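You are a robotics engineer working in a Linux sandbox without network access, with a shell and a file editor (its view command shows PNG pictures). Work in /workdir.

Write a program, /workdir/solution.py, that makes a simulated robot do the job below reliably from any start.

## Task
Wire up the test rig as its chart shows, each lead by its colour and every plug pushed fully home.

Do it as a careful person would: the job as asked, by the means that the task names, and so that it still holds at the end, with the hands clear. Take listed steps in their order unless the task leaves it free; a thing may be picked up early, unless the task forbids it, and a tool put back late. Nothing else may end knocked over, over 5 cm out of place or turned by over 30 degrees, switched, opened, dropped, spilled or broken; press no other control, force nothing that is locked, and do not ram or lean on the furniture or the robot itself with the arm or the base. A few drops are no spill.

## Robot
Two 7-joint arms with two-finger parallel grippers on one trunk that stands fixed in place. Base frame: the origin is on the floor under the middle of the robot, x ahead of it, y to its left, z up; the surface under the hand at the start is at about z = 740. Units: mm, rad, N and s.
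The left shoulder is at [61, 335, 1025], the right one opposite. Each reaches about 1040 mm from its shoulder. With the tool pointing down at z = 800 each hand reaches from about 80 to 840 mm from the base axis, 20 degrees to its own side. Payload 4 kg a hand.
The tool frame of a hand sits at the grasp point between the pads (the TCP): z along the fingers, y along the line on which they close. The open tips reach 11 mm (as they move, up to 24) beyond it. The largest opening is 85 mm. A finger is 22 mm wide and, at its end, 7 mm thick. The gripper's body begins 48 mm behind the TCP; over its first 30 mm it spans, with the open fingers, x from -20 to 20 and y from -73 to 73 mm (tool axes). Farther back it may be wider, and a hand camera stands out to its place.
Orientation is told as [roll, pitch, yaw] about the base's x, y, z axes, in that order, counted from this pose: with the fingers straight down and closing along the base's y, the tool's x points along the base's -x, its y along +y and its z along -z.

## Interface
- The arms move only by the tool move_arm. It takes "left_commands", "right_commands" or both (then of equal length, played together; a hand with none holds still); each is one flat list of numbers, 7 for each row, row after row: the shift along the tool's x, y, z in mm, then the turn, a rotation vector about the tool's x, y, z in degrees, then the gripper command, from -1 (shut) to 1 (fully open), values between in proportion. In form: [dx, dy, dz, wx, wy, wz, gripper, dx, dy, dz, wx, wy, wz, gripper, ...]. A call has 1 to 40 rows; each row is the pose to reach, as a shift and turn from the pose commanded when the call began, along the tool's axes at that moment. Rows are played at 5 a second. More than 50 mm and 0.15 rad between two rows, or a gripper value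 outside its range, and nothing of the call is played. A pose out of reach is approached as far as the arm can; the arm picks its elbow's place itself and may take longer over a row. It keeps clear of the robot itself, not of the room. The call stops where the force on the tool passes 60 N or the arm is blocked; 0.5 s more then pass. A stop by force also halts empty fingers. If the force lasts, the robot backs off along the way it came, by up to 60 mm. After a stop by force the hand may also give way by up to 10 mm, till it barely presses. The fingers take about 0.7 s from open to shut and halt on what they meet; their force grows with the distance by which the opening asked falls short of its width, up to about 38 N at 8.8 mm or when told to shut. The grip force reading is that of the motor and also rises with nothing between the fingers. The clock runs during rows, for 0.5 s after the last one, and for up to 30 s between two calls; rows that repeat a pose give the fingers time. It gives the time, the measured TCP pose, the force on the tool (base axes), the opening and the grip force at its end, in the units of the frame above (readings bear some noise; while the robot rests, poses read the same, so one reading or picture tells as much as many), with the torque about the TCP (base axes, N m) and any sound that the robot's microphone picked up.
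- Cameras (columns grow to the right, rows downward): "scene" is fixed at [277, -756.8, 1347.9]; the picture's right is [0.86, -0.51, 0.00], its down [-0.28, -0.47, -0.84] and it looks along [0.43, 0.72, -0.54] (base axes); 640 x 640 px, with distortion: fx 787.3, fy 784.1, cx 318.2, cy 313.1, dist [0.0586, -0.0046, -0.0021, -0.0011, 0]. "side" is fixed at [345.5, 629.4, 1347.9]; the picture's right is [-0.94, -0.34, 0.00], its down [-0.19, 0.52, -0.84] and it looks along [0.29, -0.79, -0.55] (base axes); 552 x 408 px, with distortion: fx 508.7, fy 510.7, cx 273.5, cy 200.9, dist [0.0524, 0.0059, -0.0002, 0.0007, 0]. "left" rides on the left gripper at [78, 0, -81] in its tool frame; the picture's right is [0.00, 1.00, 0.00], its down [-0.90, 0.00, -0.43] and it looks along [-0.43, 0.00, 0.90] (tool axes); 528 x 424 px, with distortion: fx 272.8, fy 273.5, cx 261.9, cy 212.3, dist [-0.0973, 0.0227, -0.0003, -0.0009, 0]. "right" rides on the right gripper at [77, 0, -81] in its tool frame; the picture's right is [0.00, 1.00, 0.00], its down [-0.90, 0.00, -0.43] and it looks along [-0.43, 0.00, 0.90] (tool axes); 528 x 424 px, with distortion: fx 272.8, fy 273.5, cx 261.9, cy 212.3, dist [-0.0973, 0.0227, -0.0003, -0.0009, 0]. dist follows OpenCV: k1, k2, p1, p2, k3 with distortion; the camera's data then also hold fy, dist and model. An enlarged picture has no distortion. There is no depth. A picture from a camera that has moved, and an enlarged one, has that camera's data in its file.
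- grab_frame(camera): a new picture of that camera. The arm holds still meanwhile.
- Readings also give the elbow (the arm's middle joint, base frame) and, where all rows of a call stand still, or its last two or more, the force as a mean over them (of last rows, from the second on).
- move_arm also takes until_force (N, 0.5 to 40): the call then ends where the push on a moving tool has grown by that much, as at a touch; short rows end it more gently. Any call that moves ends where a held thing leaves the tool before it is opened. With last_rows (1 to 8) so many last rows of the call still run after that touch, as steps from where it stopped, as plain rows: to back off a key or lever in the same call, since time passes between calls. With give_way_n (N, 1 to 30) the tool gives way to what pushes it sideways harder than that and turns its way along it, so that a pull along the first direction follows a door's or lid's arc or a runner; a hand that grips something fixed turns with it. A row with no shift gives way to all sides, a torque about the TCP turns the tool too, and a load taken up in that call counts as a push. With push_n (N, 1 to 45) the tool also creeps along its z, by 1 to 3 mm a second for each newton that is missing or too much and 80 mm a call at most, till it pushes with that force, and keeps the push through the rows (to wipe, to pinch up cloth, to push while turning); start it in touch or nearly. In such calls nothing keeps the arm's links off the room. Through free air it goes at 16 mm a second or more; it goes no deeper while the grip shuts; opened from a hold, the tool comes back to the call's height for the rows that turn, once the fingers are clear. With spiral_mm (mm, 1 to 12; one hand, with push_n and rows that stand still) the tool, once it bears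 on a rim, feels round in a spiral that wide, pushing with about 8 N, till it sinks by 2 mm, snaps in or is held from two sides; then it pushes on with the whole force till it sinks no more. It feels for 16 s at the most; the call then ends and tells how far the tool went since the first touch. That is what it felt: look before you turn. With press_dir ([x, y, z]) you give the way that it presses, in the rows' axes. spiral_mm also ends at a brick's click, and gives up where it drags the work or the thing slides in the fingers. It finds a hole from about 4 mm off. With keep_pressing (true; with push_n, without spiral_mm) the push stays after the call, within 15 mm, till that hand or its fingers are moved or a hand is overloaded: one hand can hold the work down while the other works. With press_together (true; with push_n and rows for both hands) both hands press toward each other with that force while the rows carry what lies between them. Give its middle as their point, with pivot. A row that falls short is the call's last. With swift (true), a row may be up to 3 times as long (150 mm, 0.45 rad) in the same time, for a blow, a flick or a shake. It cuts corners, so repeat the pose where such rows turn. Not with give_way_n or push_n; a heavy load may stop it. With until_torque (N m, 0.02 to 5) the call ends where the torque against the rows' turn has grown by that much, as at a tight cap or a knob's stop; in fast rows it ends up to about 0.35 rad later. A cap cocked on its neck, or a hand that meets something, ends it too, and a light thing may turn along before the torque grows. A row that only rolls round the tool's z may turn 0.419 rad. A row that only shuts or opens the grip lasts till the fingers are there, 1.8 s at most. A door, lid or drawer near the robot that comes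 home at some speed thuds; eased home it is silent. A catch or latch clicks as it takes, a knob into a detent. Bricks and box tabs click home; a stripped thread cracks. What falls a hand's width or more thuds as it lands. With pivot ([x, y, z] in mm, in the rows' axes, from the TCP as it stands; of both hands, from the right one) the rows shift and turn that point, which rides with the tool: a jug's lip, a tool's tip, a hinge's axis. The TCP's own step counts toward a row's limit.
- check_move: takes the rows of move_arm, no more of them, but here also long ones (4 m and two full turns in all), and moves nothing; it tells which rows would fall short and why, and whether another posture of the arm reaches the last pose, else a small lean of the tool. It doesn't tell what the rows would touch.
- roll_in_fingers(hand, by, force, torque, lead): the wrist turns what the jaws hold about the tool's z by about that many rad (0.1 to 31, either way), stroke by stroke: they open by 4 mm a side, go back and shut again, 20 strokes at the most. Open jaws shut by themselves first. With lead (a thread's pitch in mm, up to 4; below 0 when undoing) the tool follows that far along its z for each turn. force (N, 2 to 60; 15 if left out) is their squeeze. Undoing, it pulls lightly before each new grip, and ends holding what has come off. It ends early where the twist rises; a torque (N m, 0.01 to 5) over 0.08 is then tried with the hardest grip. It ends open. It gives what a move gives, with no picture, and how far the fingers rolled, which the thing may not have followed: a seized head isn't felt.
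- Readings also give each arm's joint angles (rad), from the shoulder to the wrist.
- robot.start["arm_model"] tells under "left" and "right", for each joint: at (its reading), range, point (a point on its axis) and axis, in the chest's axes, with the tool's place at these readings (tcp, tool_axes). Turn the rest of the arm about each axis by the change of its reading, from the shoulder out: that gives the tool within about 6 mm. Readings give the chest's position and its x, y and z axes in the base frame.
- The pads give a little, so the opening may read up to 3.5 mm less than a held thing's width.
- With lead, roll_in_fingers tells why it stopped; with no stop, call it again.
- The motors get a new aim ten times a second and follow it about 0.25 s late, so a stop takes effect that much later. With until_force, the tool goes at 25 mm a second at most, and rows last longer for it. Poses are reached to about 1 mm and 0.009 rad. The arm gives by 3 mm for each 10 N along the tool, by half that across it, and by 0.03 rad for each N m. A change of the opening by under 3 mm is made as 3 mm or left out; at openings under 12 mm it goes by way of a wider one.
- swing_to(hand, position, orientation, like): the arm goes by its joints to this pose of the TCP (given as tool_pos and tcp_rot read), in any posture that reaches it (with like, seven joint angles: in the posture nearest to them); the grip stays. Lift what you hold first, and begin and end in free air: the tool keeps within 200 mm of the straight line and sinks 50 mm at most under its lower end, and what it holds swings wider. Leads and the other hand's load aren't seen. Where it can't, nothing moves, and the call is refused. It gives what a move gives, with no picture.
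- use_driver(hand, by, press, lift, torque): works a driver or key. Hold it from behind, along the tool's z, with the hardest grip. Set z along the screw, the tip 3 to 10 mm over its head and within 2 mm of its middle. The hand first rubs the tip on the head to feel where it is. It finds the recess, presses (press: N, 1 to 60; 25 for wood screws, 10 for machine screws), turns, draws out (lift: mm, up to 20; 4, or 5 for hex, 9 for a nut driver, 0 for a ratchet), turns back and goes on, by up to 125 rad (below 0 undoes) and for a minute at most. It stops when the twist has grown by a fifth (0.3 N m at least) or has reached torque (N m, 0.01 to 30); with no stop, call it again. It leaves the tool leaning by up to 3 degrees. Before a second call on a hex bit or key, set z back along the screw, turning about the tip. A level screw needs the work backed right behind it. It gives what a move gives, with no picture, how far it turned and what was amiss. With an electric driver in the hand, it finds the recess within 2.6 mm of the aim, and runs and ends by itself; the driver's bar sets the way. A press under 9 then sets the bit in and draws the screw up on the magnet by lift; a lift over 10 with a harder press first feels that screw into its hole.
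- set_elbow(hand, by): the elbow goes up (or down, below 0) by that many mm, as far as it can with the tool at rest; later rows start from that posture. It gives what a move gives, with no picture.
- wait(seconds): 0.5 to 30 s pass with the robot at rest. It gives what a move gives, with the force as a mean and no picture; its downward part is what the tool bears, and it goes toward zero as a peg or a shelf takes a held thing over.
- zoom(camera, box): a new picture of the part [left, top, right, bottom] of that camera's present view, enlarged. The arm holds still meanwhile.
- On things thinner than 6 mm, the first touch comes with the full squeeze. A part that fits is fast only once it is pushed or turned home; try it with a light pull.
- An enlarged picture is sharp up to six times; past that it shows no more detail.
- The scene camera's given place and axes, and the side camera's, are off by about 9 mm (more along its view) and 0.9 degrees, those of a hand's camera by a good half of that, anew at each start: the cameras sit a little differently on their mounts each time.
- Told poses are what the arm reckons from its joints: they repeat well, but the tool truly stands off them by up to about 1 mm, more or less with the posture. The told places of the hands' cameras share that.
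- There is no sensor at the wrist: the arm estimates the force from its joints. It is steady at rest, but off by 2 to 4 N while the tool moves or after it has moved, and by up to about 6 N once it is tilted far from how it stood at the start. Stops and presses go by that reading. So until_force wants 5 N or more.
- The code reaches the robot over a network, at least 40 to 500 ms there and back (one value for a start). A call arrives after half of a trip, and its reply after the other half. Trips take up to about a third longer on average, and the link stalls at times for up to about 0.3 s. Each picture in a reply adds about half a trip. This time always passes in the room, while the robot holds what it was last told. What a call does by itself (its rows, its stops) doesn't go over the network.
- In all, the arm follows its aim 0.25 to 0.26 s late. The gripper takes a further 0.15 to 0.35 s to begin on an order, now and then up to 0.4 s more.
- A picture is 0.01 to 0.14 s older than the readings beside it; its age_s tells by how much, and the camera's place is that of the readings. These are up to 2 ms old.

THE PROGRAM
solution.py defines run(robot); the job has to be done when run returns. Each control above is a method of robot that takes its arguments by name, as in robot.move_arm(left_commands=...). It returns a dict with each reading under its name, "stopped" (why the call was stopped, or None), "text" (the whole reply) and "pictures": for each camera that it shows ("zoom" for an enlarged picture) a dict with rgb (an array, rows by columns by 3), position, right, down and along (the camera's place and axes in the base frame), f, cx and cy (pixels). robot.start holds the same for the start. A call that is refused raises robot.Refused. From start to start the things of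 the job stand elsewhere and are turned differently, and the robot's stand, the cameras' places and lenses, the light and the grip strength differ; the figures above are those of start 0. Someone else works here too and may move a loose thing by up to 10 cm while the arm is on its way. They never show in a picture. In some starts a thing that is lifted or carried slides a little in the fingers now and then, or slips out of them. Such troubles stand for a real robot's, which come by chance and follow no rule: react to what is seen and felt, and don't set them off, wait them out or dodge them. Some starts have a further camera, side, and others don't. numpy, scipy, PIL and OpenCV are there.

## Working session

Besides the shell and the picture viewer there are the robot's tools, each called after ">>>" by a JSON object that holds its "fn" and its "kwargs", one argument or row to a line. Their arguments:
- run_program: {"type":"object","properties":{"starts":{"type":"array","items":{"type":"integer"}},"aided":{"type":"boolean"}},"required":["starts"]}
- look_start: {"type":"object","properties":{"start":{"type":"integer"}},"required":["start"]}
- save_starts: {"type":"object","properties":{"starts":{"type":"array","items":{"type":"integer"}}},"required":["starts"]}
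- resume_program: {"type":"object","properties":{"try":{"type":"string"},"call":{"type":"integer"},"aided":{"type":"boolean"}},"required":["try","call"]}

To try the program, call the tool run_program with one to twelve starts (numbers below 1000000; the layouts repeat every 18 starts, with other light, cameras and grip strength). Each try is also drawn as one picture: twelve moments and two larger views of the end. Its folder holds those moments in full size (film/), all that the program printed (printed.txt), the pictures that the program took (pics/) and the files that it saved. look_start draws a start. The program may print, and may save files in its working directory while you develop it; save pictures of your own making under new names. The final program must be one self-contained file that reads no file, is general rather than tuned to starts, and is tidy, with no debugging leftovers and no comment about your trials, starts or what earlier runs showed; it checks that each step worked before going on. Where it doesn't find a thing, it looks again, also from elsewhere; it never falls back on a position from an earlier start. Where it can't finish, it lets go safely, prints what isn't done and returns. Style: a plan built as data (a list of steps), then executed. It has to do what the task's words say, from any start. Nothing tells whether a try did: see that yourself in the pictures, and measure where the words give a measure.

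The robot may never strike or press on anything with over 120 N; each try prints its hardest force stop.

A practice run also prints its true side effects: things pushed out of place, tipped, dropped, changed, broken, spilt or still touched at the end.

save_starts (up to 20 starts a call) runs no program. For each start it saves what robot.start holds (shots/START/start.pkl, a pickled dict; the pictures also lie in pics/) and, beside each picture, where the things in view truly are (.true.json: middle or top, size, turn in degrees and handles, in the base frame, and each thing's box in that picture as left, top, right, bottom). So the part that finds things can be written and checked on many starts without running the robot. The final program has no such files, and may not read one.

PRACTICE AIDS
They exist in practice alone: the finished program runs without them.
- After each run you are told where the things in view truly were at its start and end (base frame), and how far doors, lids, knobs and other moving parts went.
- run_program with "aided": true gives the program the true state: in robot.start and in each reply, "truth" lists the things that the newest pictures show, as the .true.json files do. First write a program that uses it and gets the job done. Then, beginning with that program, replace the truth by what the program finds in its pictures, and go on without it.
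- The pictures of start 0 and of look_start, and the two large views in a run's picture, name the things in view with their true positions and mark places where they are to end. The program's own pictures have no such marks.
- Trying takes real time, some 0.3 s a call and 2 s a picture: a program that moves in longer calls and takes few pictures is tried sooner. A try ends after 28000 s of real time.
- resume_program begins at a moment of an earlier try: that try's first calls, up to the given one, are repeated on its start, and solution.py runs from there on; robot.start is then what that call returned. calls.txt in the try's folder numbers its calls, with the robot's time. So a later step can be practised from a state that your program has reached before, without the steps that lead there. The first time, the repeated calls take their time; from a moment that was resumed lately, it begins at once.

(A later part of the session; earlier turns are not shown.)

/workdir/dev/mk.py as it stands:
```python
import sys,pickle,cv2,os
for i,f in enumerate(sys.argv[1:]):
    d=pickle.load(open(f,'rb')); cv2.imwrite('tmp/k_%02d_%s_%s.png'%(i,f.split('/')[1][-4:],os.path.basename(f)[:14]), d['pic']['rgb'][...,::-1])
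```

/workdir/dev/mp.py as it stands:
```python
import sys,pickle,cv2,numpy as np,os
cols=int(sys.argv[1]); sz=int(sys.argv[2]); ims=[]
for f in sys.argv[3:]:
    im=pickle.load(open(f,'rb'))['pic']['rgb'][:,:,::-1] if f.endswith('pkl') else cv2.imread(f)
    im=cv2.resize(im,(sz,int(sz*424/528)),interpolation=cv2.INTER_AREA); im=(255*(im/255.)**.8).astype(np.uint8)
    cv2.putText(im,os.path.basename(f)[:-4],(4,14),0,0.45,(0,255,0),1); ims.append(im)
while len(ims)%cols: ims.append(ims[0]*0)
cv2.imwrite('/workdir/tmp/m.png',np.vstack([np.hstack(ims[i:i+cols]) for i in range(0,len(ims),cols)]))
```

View /workdir/tmp/m.png

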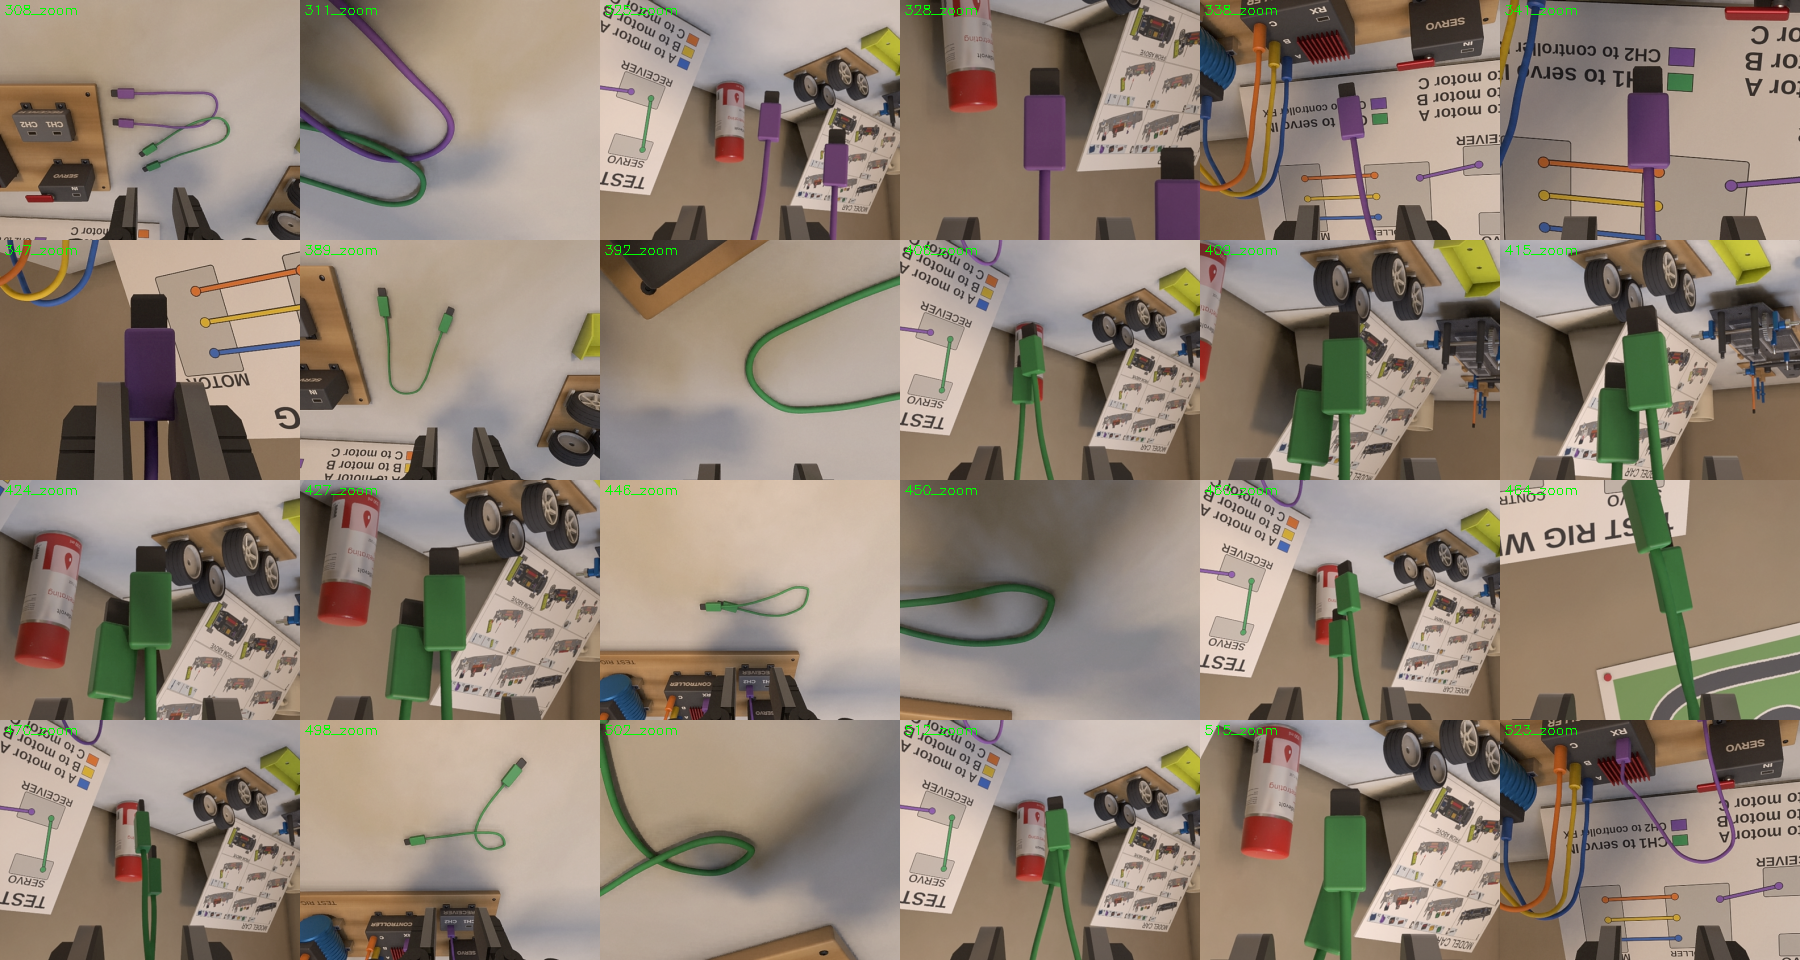

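```bash
cd /workdir; P=runs/045_start2021/pics; python3 dev/mp.py 6 300 $(for n in 523 525 527 530 532 535 538 540 542 556 559 568 571 580 582 584 588 590 613 616 634 637 645 647 649 654 656 658 661 663; do echo $P/${n}_zoom.png; done); cat src/e_plug.py
```

```text
# --------------------------------------------------------------------------
# Finding and measuring a plug
# --------------------------------------------------------------------------

def solid(halves, corner, low, high, chamfer):
    """Corner points of a bar with a rounded outline and chamfered ends."""
    angles = np.radians(np.arange(5, 360, 10))
    ring = np.c_[np.cos(angles), np.sin(angles)]
    core = np.sign(ring) * np.subtract(halves, corner)
    levels = ((chamfer, low), (0, low + chamfer), (0, high - chamfer), (chamfer, high))
    return np.vstack([np.c_[core + ring * (corner - cut), np.full(len(ring), z)] for cut, z in levels])


class Kind:
    """A kind of plug. Its frame lies in the body's front, z toward the cord, y across the width."""

    def __init__(self, flat, halves, corner, length, nose_halves, nose, cord, pinched):
        self.flat, self.width, self.length, self.nose, self.cord = flat, 2 * halves[1], length, nose, cord
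        self.halves, self.pinched = halves, pinched
        self.tip = np.array([0.0, 0.0, -nose])
        self.body = solid(halves, corner, 0.0, length, 0.5)
        self.pin = solid(nose_halves, min(nose_halves), -nose, 0.5, 0.3)


ROUND = Kind(False, (5.15, 5.15), 5.15, 23.5, (2.4, 2.4), 13.0, 2.5, 3.5)
FLAT = Kind(True, (3.5, 5.5), 0.8, 19.8, (1.5, 4.0), 8.5, 1.5, 1.0)


def upright(yaw, axis=UP):
    """A plug's rotation: z along an axis, x as near to a heading as that allows."""
    y = unit(np.cross(axis, turn("z", yaw)[:, 0]))
    return np.stack([np.cross(y, unit(axis)), y, unit(axis)], 1)


def hidden(view, points, margin=0.8):
    """Which points a finger of either hand hides."""
    result = np.zeros(points.shape[:-1], bool)
    for hand, tool in view.tools.items():
        gap, back = view.widths[hand] / 2, inverse(tool)
        eye = carry(back, view.eye)
        rays = carry(back, points) - eye + 1e-9
        for low, high in (((-11, gap, -48), (11, gap + 7.5, 24)), ((-8, gap + 7, -48), (8, gap + 16, 13))):
            for side in ([1, 1, 1], [1, -1, 1]):
                first = (np.subtract(low, margin) * side - eye) / rays
                second = (np.add(high, margin) * side - eye) / rays
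                enter, leave = np.minimum(first, second).max(-1), np.maximum(first, second).min(-1)
                result |= (enter < leave) & (enter < 1) & (leave > 0)
    return result


def plug_scores(view, colour, kind, places, axis, half):
    """From 0 to 1, how much a view looks like a plug's body at each place."""
    middle = places.mean(0)
    sight = unit(middle - view.eye)
    across = unit(np.cross(axis, sight))
    bulge = 0.7 * half * min(abs(sight @ axis) / np.linalg.norm(np.cross(axis, sight)), 2.0)
    image = cv2.GaussianBlur(view.likeness(COLOURS[colour]), (0, 0), 0.9 * view.scale(middle))

    def mean(sides, heights):
        spots = grid(sides, heights).reshape(-1, 2) @ np.array([across, axis])
        return view.read(image, places[:, None] + spots).mean(1)

    along = np.linspace(2.0 - bulge, kind.length - 2.0 + bulge, 4)
    inside = mean([-0.7 * half], along) * mean([0.7 * half], along)
    beside = mean([-half - 1.8, half + 1.8], along)
    ends = mean([-0.75 * half, 0.75 * half], [-2 - bulge, kind.length + 2.5 + bulge])
    return inside * (1 - 0.6 * beside) * (1 - 0.8 * ends)


def search_plugs(view, colour, kind, guess, reach):
    """Rough poses of the plugs that stand about as guessed, within reach of it across the line of sight."""
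    sight = unit(guess[:3, 3] - view.eye)
    across = unit(np.cross(guess[:3, 2], sight))
    span = np.arange(-reach, reach + 1, 1.5 if reach < 80 else 2.0)
    ahead = guess[:3, 3] - view.eye + grid(span, span).reshape(-1, 2) @ np.array([across, np.cross(sight, across)])
    ahead = ahead[view.holds(view.project(view.eye + ahead))]
    choices = [(view.eye + ahead * factor, spin(np.radians(angle) * sight) @ guess[:3, 2], half)
              for factor in (0.82, 1.0, 1.2) + (1.45,) * (reach > 40)
              for angle in (0, -14, 14) + (-32, 32, -50, 50, -68, 68) * (reach > 40) for half in set(kind.halves)]
    scores = np.array([plug_scores(view, colour, kind, *choice) for choice in choices])
    found = []
    while scores.max() > 0.3 and len(found) < 3:
        choice, best = np.unravel_index(scores.argmax(), scores.shape)
        places, axis, _ = choices[choice]
        found.append(pose(upright(heading(guess[:3, 0]), axis), places[best]))
        gaps = ahead - ahead[best]
        scores[:, (np.abs(gaps @ across) < 9) & (np.linalg.norm(gaps, axis=1) < 20)] = 0
    return found


def outline(view, plug, shape, count):
    """Points of a solid's outline in the plug's frame, their pixels and outward normals."""
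    corners = view.project(carry(plug, shape))
    order = cv2.convexHull(corners.astype(np.float32), returnPoints=False)[:, 0]
    order = np.r_[order, order[0]]
    run = np.r_[0, np.cumsum(np.linalg.norm(np.diff(corners[order], axis=0), axis=1))]
    stops = np.linspace(0, run[-1], count, endpoint=False)
    points = np.stack([np.interp(stops, run, column) for column in shape[order].T], 1)
    pixels = view.project(carry(plug, points))
    normals = unit((np.roll(pixels, -1, 0) - np.roll(pixels, 1, 0))[:, ::-1] * [1, -1] + 1e-9)
    return points, pixels, normals * np.sign(((pixels - pixels.mean(0)) * normals).sum())


def edges_near(view, likeness, pixels, normals, scale, reach):
    """The pixels where a colour ends, sought along the normals, and their worth from 0 to 1."""
    steps = np.linspace(-reach, reach, 41)

    def profile(image, shift):
        return sample(image, pixels[:, None] + normals[:, None] * ((steps + shift) * scale)[:, None])

    near, far = max(reach / 20, 1.0 / scale), max(0.5, 2.5 / scale, reach / 4)
    change = np.linalg.norm(profile(view.tone(), near) - profile(view.tone(), -near), axis=-1)
    worth = profile(likeness, -far) * (1 - 0.7 * profile(likeness, far))
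    best = (np.sqrt(change) * worth * np.exp(-0.5 * (steps / reach) ** 2)).argmax(1)
    weights = (change ** 2 + 1e-9) * (np.abs(steps - steps[best, None]) <= 1.5 * near)
    offsets = scale * (weights * steps).sum(1) / weights.sum(1)
    return pixels + normals * offsets[:, None], (worth * ramp(change, 0.03, 0.02))[np.arange(len(best)), best]


def plug_edges(view, colour, kind, plug, reach):
    """For the points of a plug's outline that are in sight: the edges found, their normals and worth."""
    scale = view.scale(plug[:3, 3])
    body, pin = outline(view, plug, kind.body, 90), outline(view, plug, kind.pin, 40)
    root = view.project(carry(plug, box([0], [0], kind.length + np.arange(0, 10))))
    off_cord = np.linalg.norm(body[1][:, None] - root, axis=-1).min(1) > (kind.cord + 1.0) * scale
    off_body = ((pin[1][:, None] - body[1]) * body[2]).sum(-1).max(1) > 1.5 * scale
    metal = 1 - ramp(view.hsv()[..., 2], 0.4, 0.1) if kind.flat else view.likeness(BRASS)
    parts = []
    for (points, pixels, normals), likeness, free in ((body, view.likeness(COLOURS[colour]), off_cord),
                                                      (pin, metal, off_body & (reach <= 2))):
        edges, worth = edges_near(view, likeness, pixels, normals, scale, reach)
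        keep = free & view.holds(pixels, 3) & ~hidden(view, carry(plug, points))
        parts.append((points[keep], edges[keep], normals[keep], worth[keep]))
    return [np.concatenate(column) for column in zip(*parts)]


def fit_plug(views, colour, kind, plug, prior=None):
    """Fit a plug's pose to its outline. Returns it, and for each view how well each point in sight agrees.

    A prior gives further misses for a pose, in units of their spread.
    """
    for reach in (4.0, 4.0, 3.0, 2.0, 1.2, 0.8):
        found = [plug_edges(view, colour, kind, plug, reach) for view in views]

        def moved(x):
            return plug @ pose(spin(x[3:] / 20), x[:3])

        def misses(choice):
            return [((view.project(carry(choice, points)) - edges) * normals).sum(1) / view.scale(plug[:3, 3])
                    for view, (points, edges, normals, _) in zip(views, found)]

        def costs(x):
            choice = moved(x)
            off = np.concatenate(misses(choice))
            off = np.concatenate([part[3] for part in found]) * off / (1 + (off / (0.2 * reach)) ** 2) ** 0.3
            return np.r_[off / 0.25, x / 12, prior(choice) if prior else []]

        plug = moved(least_squares(costs, np.zeros(6), method="lm", max_nfev=50).x)
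    return plug, [ramp(part[3], 0.2, 0.1) * np.exp(-(miss / 0.3) ** 2) for miss, part in zip(misses(plug), found)]


def near_to(expected, shifts, degrees):
    """A prior: the spreads of a plug's shifts and turns from an expected pose, in that pose's axes."""
    back = inverse(expected)

    def prior(plug):
        gap = back @ plug
        return np.r_[gap[:3, 3] / shifts, np.degrees(spin_of(gap[:3, :3])) / degrees]
    return prior


def wrong_way_round(view, colour, kind, plug):
    """Whether a view shows the cord where the plug's nose should be."""
    beyond = box([0], [0], np.arange(3, 7))
    behind, ahead = (view.read(view.likeness(COLOURS[colour]), carry(plug, points)).mean()
                     for points in (beyond + kind.length * UP, -beyond))
    return ahead - behind > 0.5


def find_plugs(view, colour, kind, guess, reach):
    """The poses of the plugs that one view shows near a guess; their size tells how far off they are."""
    starts = [rough @ pose(turn("z", twist)) for rough in search_plugs(view, colour, kind, guess, reach)
              for twist in ((-20, 20, -68, 68) if kind.flat else (0,))]
    fits = [fit_plug([view], colour, kind, start, near_to(start, 40.0, (15.0, 10.0, 20.0))) for start in starts]
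    plugs, sights = [], []
    for plug, (agree,) in sorted(fits, key=lambda fit: -fit[1][0].sum()):
        sight = carry(plug, [0, 0, kind.length / 2]) - view.eye
        likely = (agree.sum() > max(45, 0.58 * len(agree)) and abs(unit(sight) @ plug[:3, 2]) < 0.93
                  and 0.6 < np.linalg.norm(plug[:3, 3] - view.eye) / np.linalg.norm(guess[:3, 3] - view.eye) < 1.42)
        if likely and all(np.linalg.norm(np.cross(sight, other)) > 7 for other in sights):
            reverse = pose(turn("x", 180), kind.length * UP)
            plugs.append(plug @ reverse if wrong_way_round(view, colour, kind, plug) else plug)
            sights.append(unit(sight))
    return plugs
```

View /workdir/tmp/m.png

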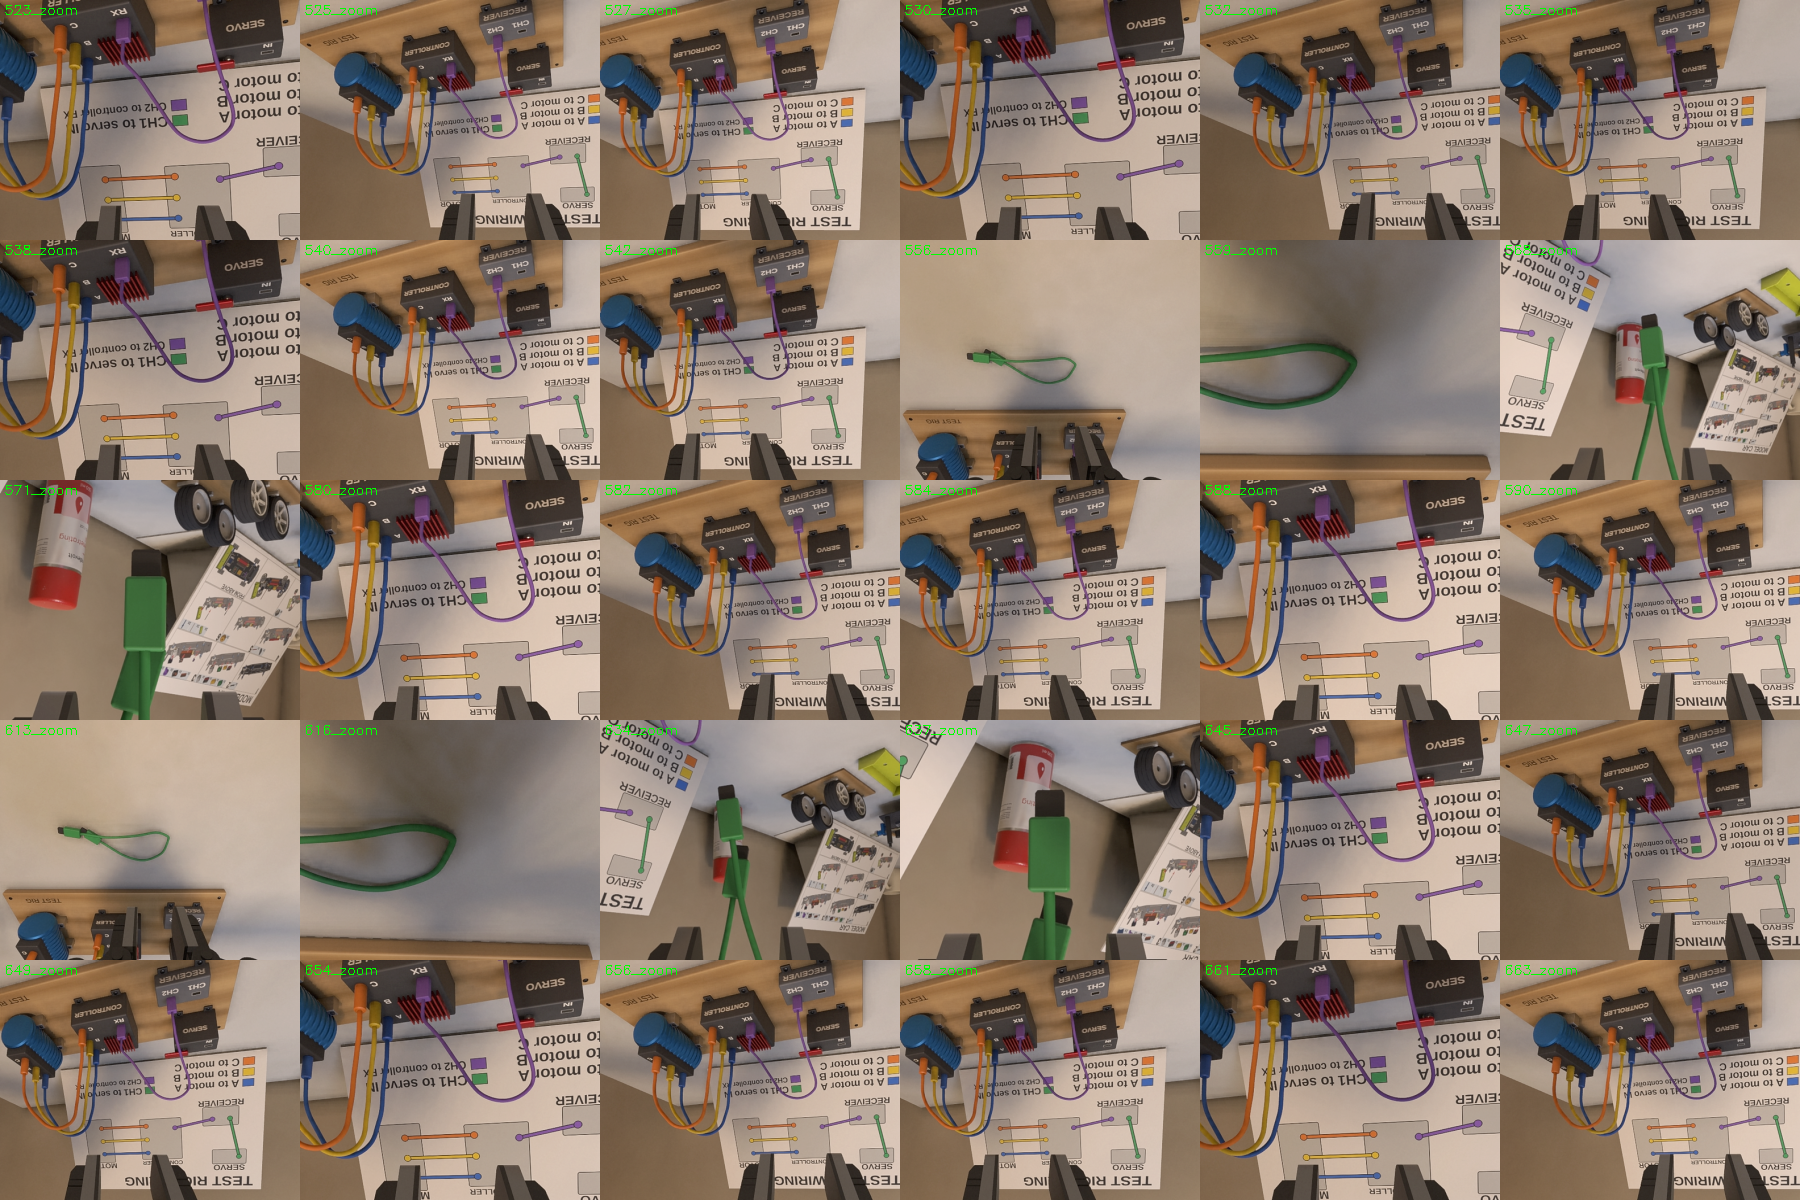

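```bash
cd /workdir; rm -f tmp/k_*; python3 dev/mk.py $(ls runs/044_start2002/*.pkl | grep -E "/(100|101|102|105|106|107|108|109|110|111|114|115|137|138|139|140|141|144|175|176|177|183|184|190|191|200|205|206|209|218)_"); python3 dev/mp.py 6 300 tmp/k_*.png; cat src/d_lead.py; cat src/y_lay.py src/y_fault.py
```

```text
# --------------------------------------------------------------------------
# Finding a lead that lies on the table
# --------------------------------------------------------------------------

LEAD_LENGTH = 268.0  # of its coloured part
CORD_Z = TABLE_Z + 2.0


def box(xs, ys, zs):
    return grid(xs, ys, zs).reshape(-1, 3)


HOUSINGS = {
    "motor": box((-58, 52), (-120, -59), (BOARD_Z, 31)),
    "controller": box((-42, 42), (-14, 68), (BOARD_Z, 7)),
    "receiver": box((-66, -22), (104, 169), (BOARD_Z, -15)),
    "servo": box((22, 54), (110, 182), (BOARD_Z, 22)),
}


def on_board(rig, points):
    x, y, _ = carry(inverse(rig), points).T
    return (BOARD_X[0] < x) & (x < BOARD_X[1]) & (BOARD_Y[0] < y) & (y < BOARD_Y[1])


def blank(image, view, points):
    """Clear an image where a convex thing stands in the view."""
    if ((points - view.eye) @ view.frame[:3, 2]).min() > 20:
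        cv2.fillConvexPoly(image, cv2.convexHull(np.clip(view.project(points), -9999, 9999).astype(np.int32)), 0)


def cord_likeness(view, colour):
    """Likeness to a colour that also takes in cords which blur has made pale."""
    if ("cord", colour) not in view.cache:
        if "against" not in view.cache:
            ground = cv2.medianBlur(view.rgb, 2 * int(view.focal[0] / 22) + 1).astype(np.float32) + 1
            smooth = cv2.GaussianBlur(view.rgb.astype(np.float32), (0, 0), 0.8) + 1
            tint = cv2.cvtColor(ground / view.camera.white, cv2.COLOR_RGB2HSV)
            pale = (tint[..., 1] < 0.25) & (tint[..., 2] > 0.35)
            view.cache["against"] = cv2.split(cv2.cvtColor(smooth / ground, cv2.COLOR_RGB2HSV)), pale
        (h, s, v), pale = view.cache["against"]
        hue, spread, least = COLOURS[colour]
        faint = (np.abs(wrap(h - hue)) < 1.4 * spread) * ramp(s, 0.5 * least, 0.07) * (v > 0.4) * pale
        view.cache["cord", colour] = np.maximum(faint, view.likeness(COLOURS[colour])).astype(np.float32)
    return view.cache["cord", colour].copy()


def longest_path(mask, strength):
    """The cells along the middle of a thin shape, from end to end."""
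    cells = np.argwhere(mask)
    pairs = cKDTree(cells).query_pairs(1.5, output_type="ndarray")
    steps = np.linalg.norm(cells[pairs[:, 0]] - cells[pairs[:, 1]], axis=1)
    toll = 1 / (0.15 + strength[mask][pairs].mean(1)) ** 2
    plain, weighted = (coo_matrix((costs, pairs.T), (len(cells),) * 2).tocsr() for costs in (steps, steps * toll))
    first = dijkstra(plain, False, 0).argmax()
    path = [dijkstra(plain, False, first).argmax()]
    before = dijkstra(weighted, False, first, return_predecessors=True)[1]
    while path[-1] != first:
        path.append(before[path[-1]])
    return cells[path]


def opened(shape, seen):
    """The shape of a lead; where its plugs touch or its ends cross, the loop is cut between them."""
    holes = np.argwhere(binary_fill_holes(shape) & ~shape)
    plugs = np.argwhere(cv2.morphologyEx(seen * shape, cv2.MORPH_OPEN, disc(3)))
    if not len(holes) or not len(plugs):
        return shape
    start = holes[np.linalg.norm(holes - plugs.mean(0), axis=1).argmin()]
    end = start + 150 * unit(plugs.mean(0) - holes.mean(0) + 1e-6)
    parts = cv2.line(shape.astype(np.uint8), start[::-1].tolist(), end[::-1].astype(int).tolist(), 0, 2)
    _, labels, stats, _ = cv2.connectedComponentsWithStats(parts)
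    return labels == 1 + stats[1:, cv2.CC_STAT_AREA].argmax()


def evenly(line):
    """A line with a point at every millimetre."""
    run = np.r_[0, np.cumsum(np.linalg.norm(np.diff(line, axis=0), axis=1))]
    return np.stack([np.interp(np.arange(0, run[-1] + 1e-6), run, column) for column in line.T], 1)


def blurred_cord(view, colour, near):
    return cv2.GaussianBlur(cord_likeness(view, colour), (0, 0), 1.2 * view.scale(near))


def cord_shift(view, colour, points):
    """The small shift that lays points of a cord onto it in a new view, or None if there is none."""
    image = blurred_cord(view, colour, points[0])
    points = points[view.holds(view.project(points), 20)]
    shifts = box(np.arange(-8, 8.1, 0.5), np.arange(-8, 8.1, 0.5), [0])
    scores = view.read(image, shifts[:, None] + points).sum(1) / max(len(points), 30)
    best = (scores - 0.004 * np.linalg.norm(shifts, axis=1)).argmax()
    return shifts[best] if scores[best] > 0.45 else None


def true_line(line, eye, views, colour):
    """A line that was traced on the table's plane, each point raised along its ray to where other views show it."""
    heights, rays = np.arange(0.0, 90.0, 1.5), eye - line
    points = line[:, None] + rays[:, None] * (heights / rays[:, 2:])[..., None]
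    costs = 0.004 * heights - sum(view.read(blurred_cord(view, colour, line[0]), points) for view in views)
    climbs, totals = 0.25 * np.abs(heights[:, None] - heights) ** 1.5, [costs[0]]
    for cost in costs[1:]:
        totals.append(cost + (totals[-1] + climbs).min(1))
    levels = [totals[-1].argmin()]
    for total in totals[-2::-1]:
        levels.append((total + climbs[levels[-1]]).argmin())
    return evenly(gaussian_filter1d(points[np.arange(len(line)), levels[::-1]], 3, 0, mode="nearest"))


class TableMap:
    """The leads' colours as seen from above, a cell for each millimetre."""

    def __init__(self, views, rig, chart, middle, reach):
        self.views, self.rig, self.chart = views, rig, chart
        spans = [np.arange(-half, half) + centre for centre, half in zip(middle, reach)]
        self.plane = grid(*spans, [CORD_Z])[:, :, 0]
        self.pixels = [view.project(self.plane) for view in views]

    def colour(self, colour):
        layers = []
        for view, pixels in zip(self.views, self.pixels):
            image = cord_likeness(view, colour)
            blank(image, view, carry(self.chart, on_chart(CHART_CORNERS)))
            if colour in ("blue", "purple"):
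                blank(image, view, carry(self.rig, HOUSINGS["receiver"]))
            if colour == "blue":
                blank(image, view, carry(self.rig, HOUSINGS["motor"]))
            layers.append(sample(image, pixels))
        return np.max(layers, axis=0)

    def hints(self, colour):
        """Places where plugs and cord of this colour gather, the likeliest first."""
        strength = self.colour(colour)
        strength = np.maximum(strength - cv2.dilate(cv2.morphologyEx(strength, cv2.MORPH_OPEN, disc(9)), disc(5)), 0)
        strength = cv2.morphologyEx(strength, cv2.MORPH_OPEN, disc(1)) ** 2
        mass, places = cv2.blur(strength, (120, 120)) * 120 ** 2, []
        while mass.max() > 60 and len(places) < 3:
            cell = np.unravel_index(mass.argmax(), mass.shape)
            near = np.linalg.norm(self.plane - self.plane[cell], axis=-1)
            weights = strength * (near < 90)
            places.append((self.plane * weights[..., None]).sum((0, 1)) / weights.sum())
            mass[near < 150] = 0
        return places

    def trace(self, colour):
        """The line of the thin shape of this colour that is most like a lead, or None."""
        strength = self.colour(colour)
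        seen = (strength > 0.5).astype(np.uint8)
        _, labels, stats, _ = cv2.connectedComponentsWithStats(seen)
        seen = seen * (stats[labels, cv2.CC_STAT_AREA] >= 14).astype(np.uint8)
        _, labels, stats, _ = cv2.connectedComponentsWithStats(cv2.dilate(seen, disc(6)))
        strength, lines = cv2.GaussianBlur(strength, (0, 0), 2.0), []
        for label in 1 + np.argsort(-stats[1:, cv2.CC_STAT_AREA])[:6]:
            shape = opened(labels == label, seen)
            line = evenly(gaussian_filter1d(self.plane[tuple(longest_path(shape, strength).T)], 3, 0, mode="nearest"))
            if len(line) > 50 and 1.0 < seen[shape].sum() / len(line) < 11.0:
                lines.append(line[6:-6])
        return min(lines, key=lambda line: abs(len(line) - LEAD_LENGTH), default=None)

    def clear_spots(self, wanted):
        """Places near a wanted one, first those with the most bare table around them, above all to the sides."""
        bare = np.max([sample(ramp(-view.hsv()[..., 1], -0.25, 0.05) * ramp(view.hsv()[..., 2], 0.45, 0.1), pixels)
                       for view, pixels in zip(self.views, self.pixels)], axis=0) > 0.5
        bare &= np.max([self.colour(colour) for colour in COLOURS], axis=0) < 0.5
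        room = np.minimum(distance_transform_edt(bare, sampling=(1.5, 0.8)), 100)[::8, ::8].ravel()
        places = self.plane[::8, ::8].reshape(-1, 3)
        return places[np.argsort(0.25 * np.linalg.norm((places - wanted) * [2, 1, 0], axis=-1) - room)]

    def points(self, colour):
        seen = (self.colour(colour) > 0.5).astype(np.uint8)
        return self.plane[cv2.morphologyEx(seen, cv2.MORPH_OPEN, np.ones((2, 2))) > 0][::3]



LAID = set()
def _second(self, lead, _old=Job.take_second):
    if lead.colour not in LAID and lead.colour != 'yellow':
        LAID.add(lead.colour); lead.afresh = True
        raise Trouble('FORCED lay down')
    return _old(self, lead)
Job.take_second = _second

import os
START = int(os.getcwd().split('start')[-1]) if 'start' in os.getcwd() else 0
FAULTS = [('takefirst', 1, 'holder'), ('measureplugs', 1, 'left'), ('pluginR', 2, 'right'), ('pluginL', 1, 'left'), ('takesecond', 1, 'holder'),
          ('pluginR', 2, 'left'), ('measureplugs', 1, 'right'), ('pickup', 2, 'holder')]
FIRED = set(); CNT = Counter()
def _fmove(self, *w, _old=Arms.move, **k):
    _old(self, *w, **k)
    lead = _L()
    if lead is None or not lead.in_hand() or lead.colour in FIRED or lead.in_the_way: return
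    i = DBG['job'].leads.index(lead)
    if (i + START) % 2 and i < 3: return
    step, n, hand = FAULTS[(START + 3 * i) % len(FAULTS)]
    if DBG['step'] != step: return
    CNT[lead.colour] += 1
    if CNT[lead.colour] < n: return
    FIRED.add(lead.colour)
    if hand == 'holder': hand = lead.by_cord or next(iter(lead.held))
    self.opening[hand] = 20.0; self.play({hand: [self.commanded[hand]] * 6}); self.opening[hand] = 0; self.play({hand: [self.commanded[hand]] * 4})
    raise Trouble('FAULT %s %s' % (lead.colour, hand))
Arms.move = _fmove
```

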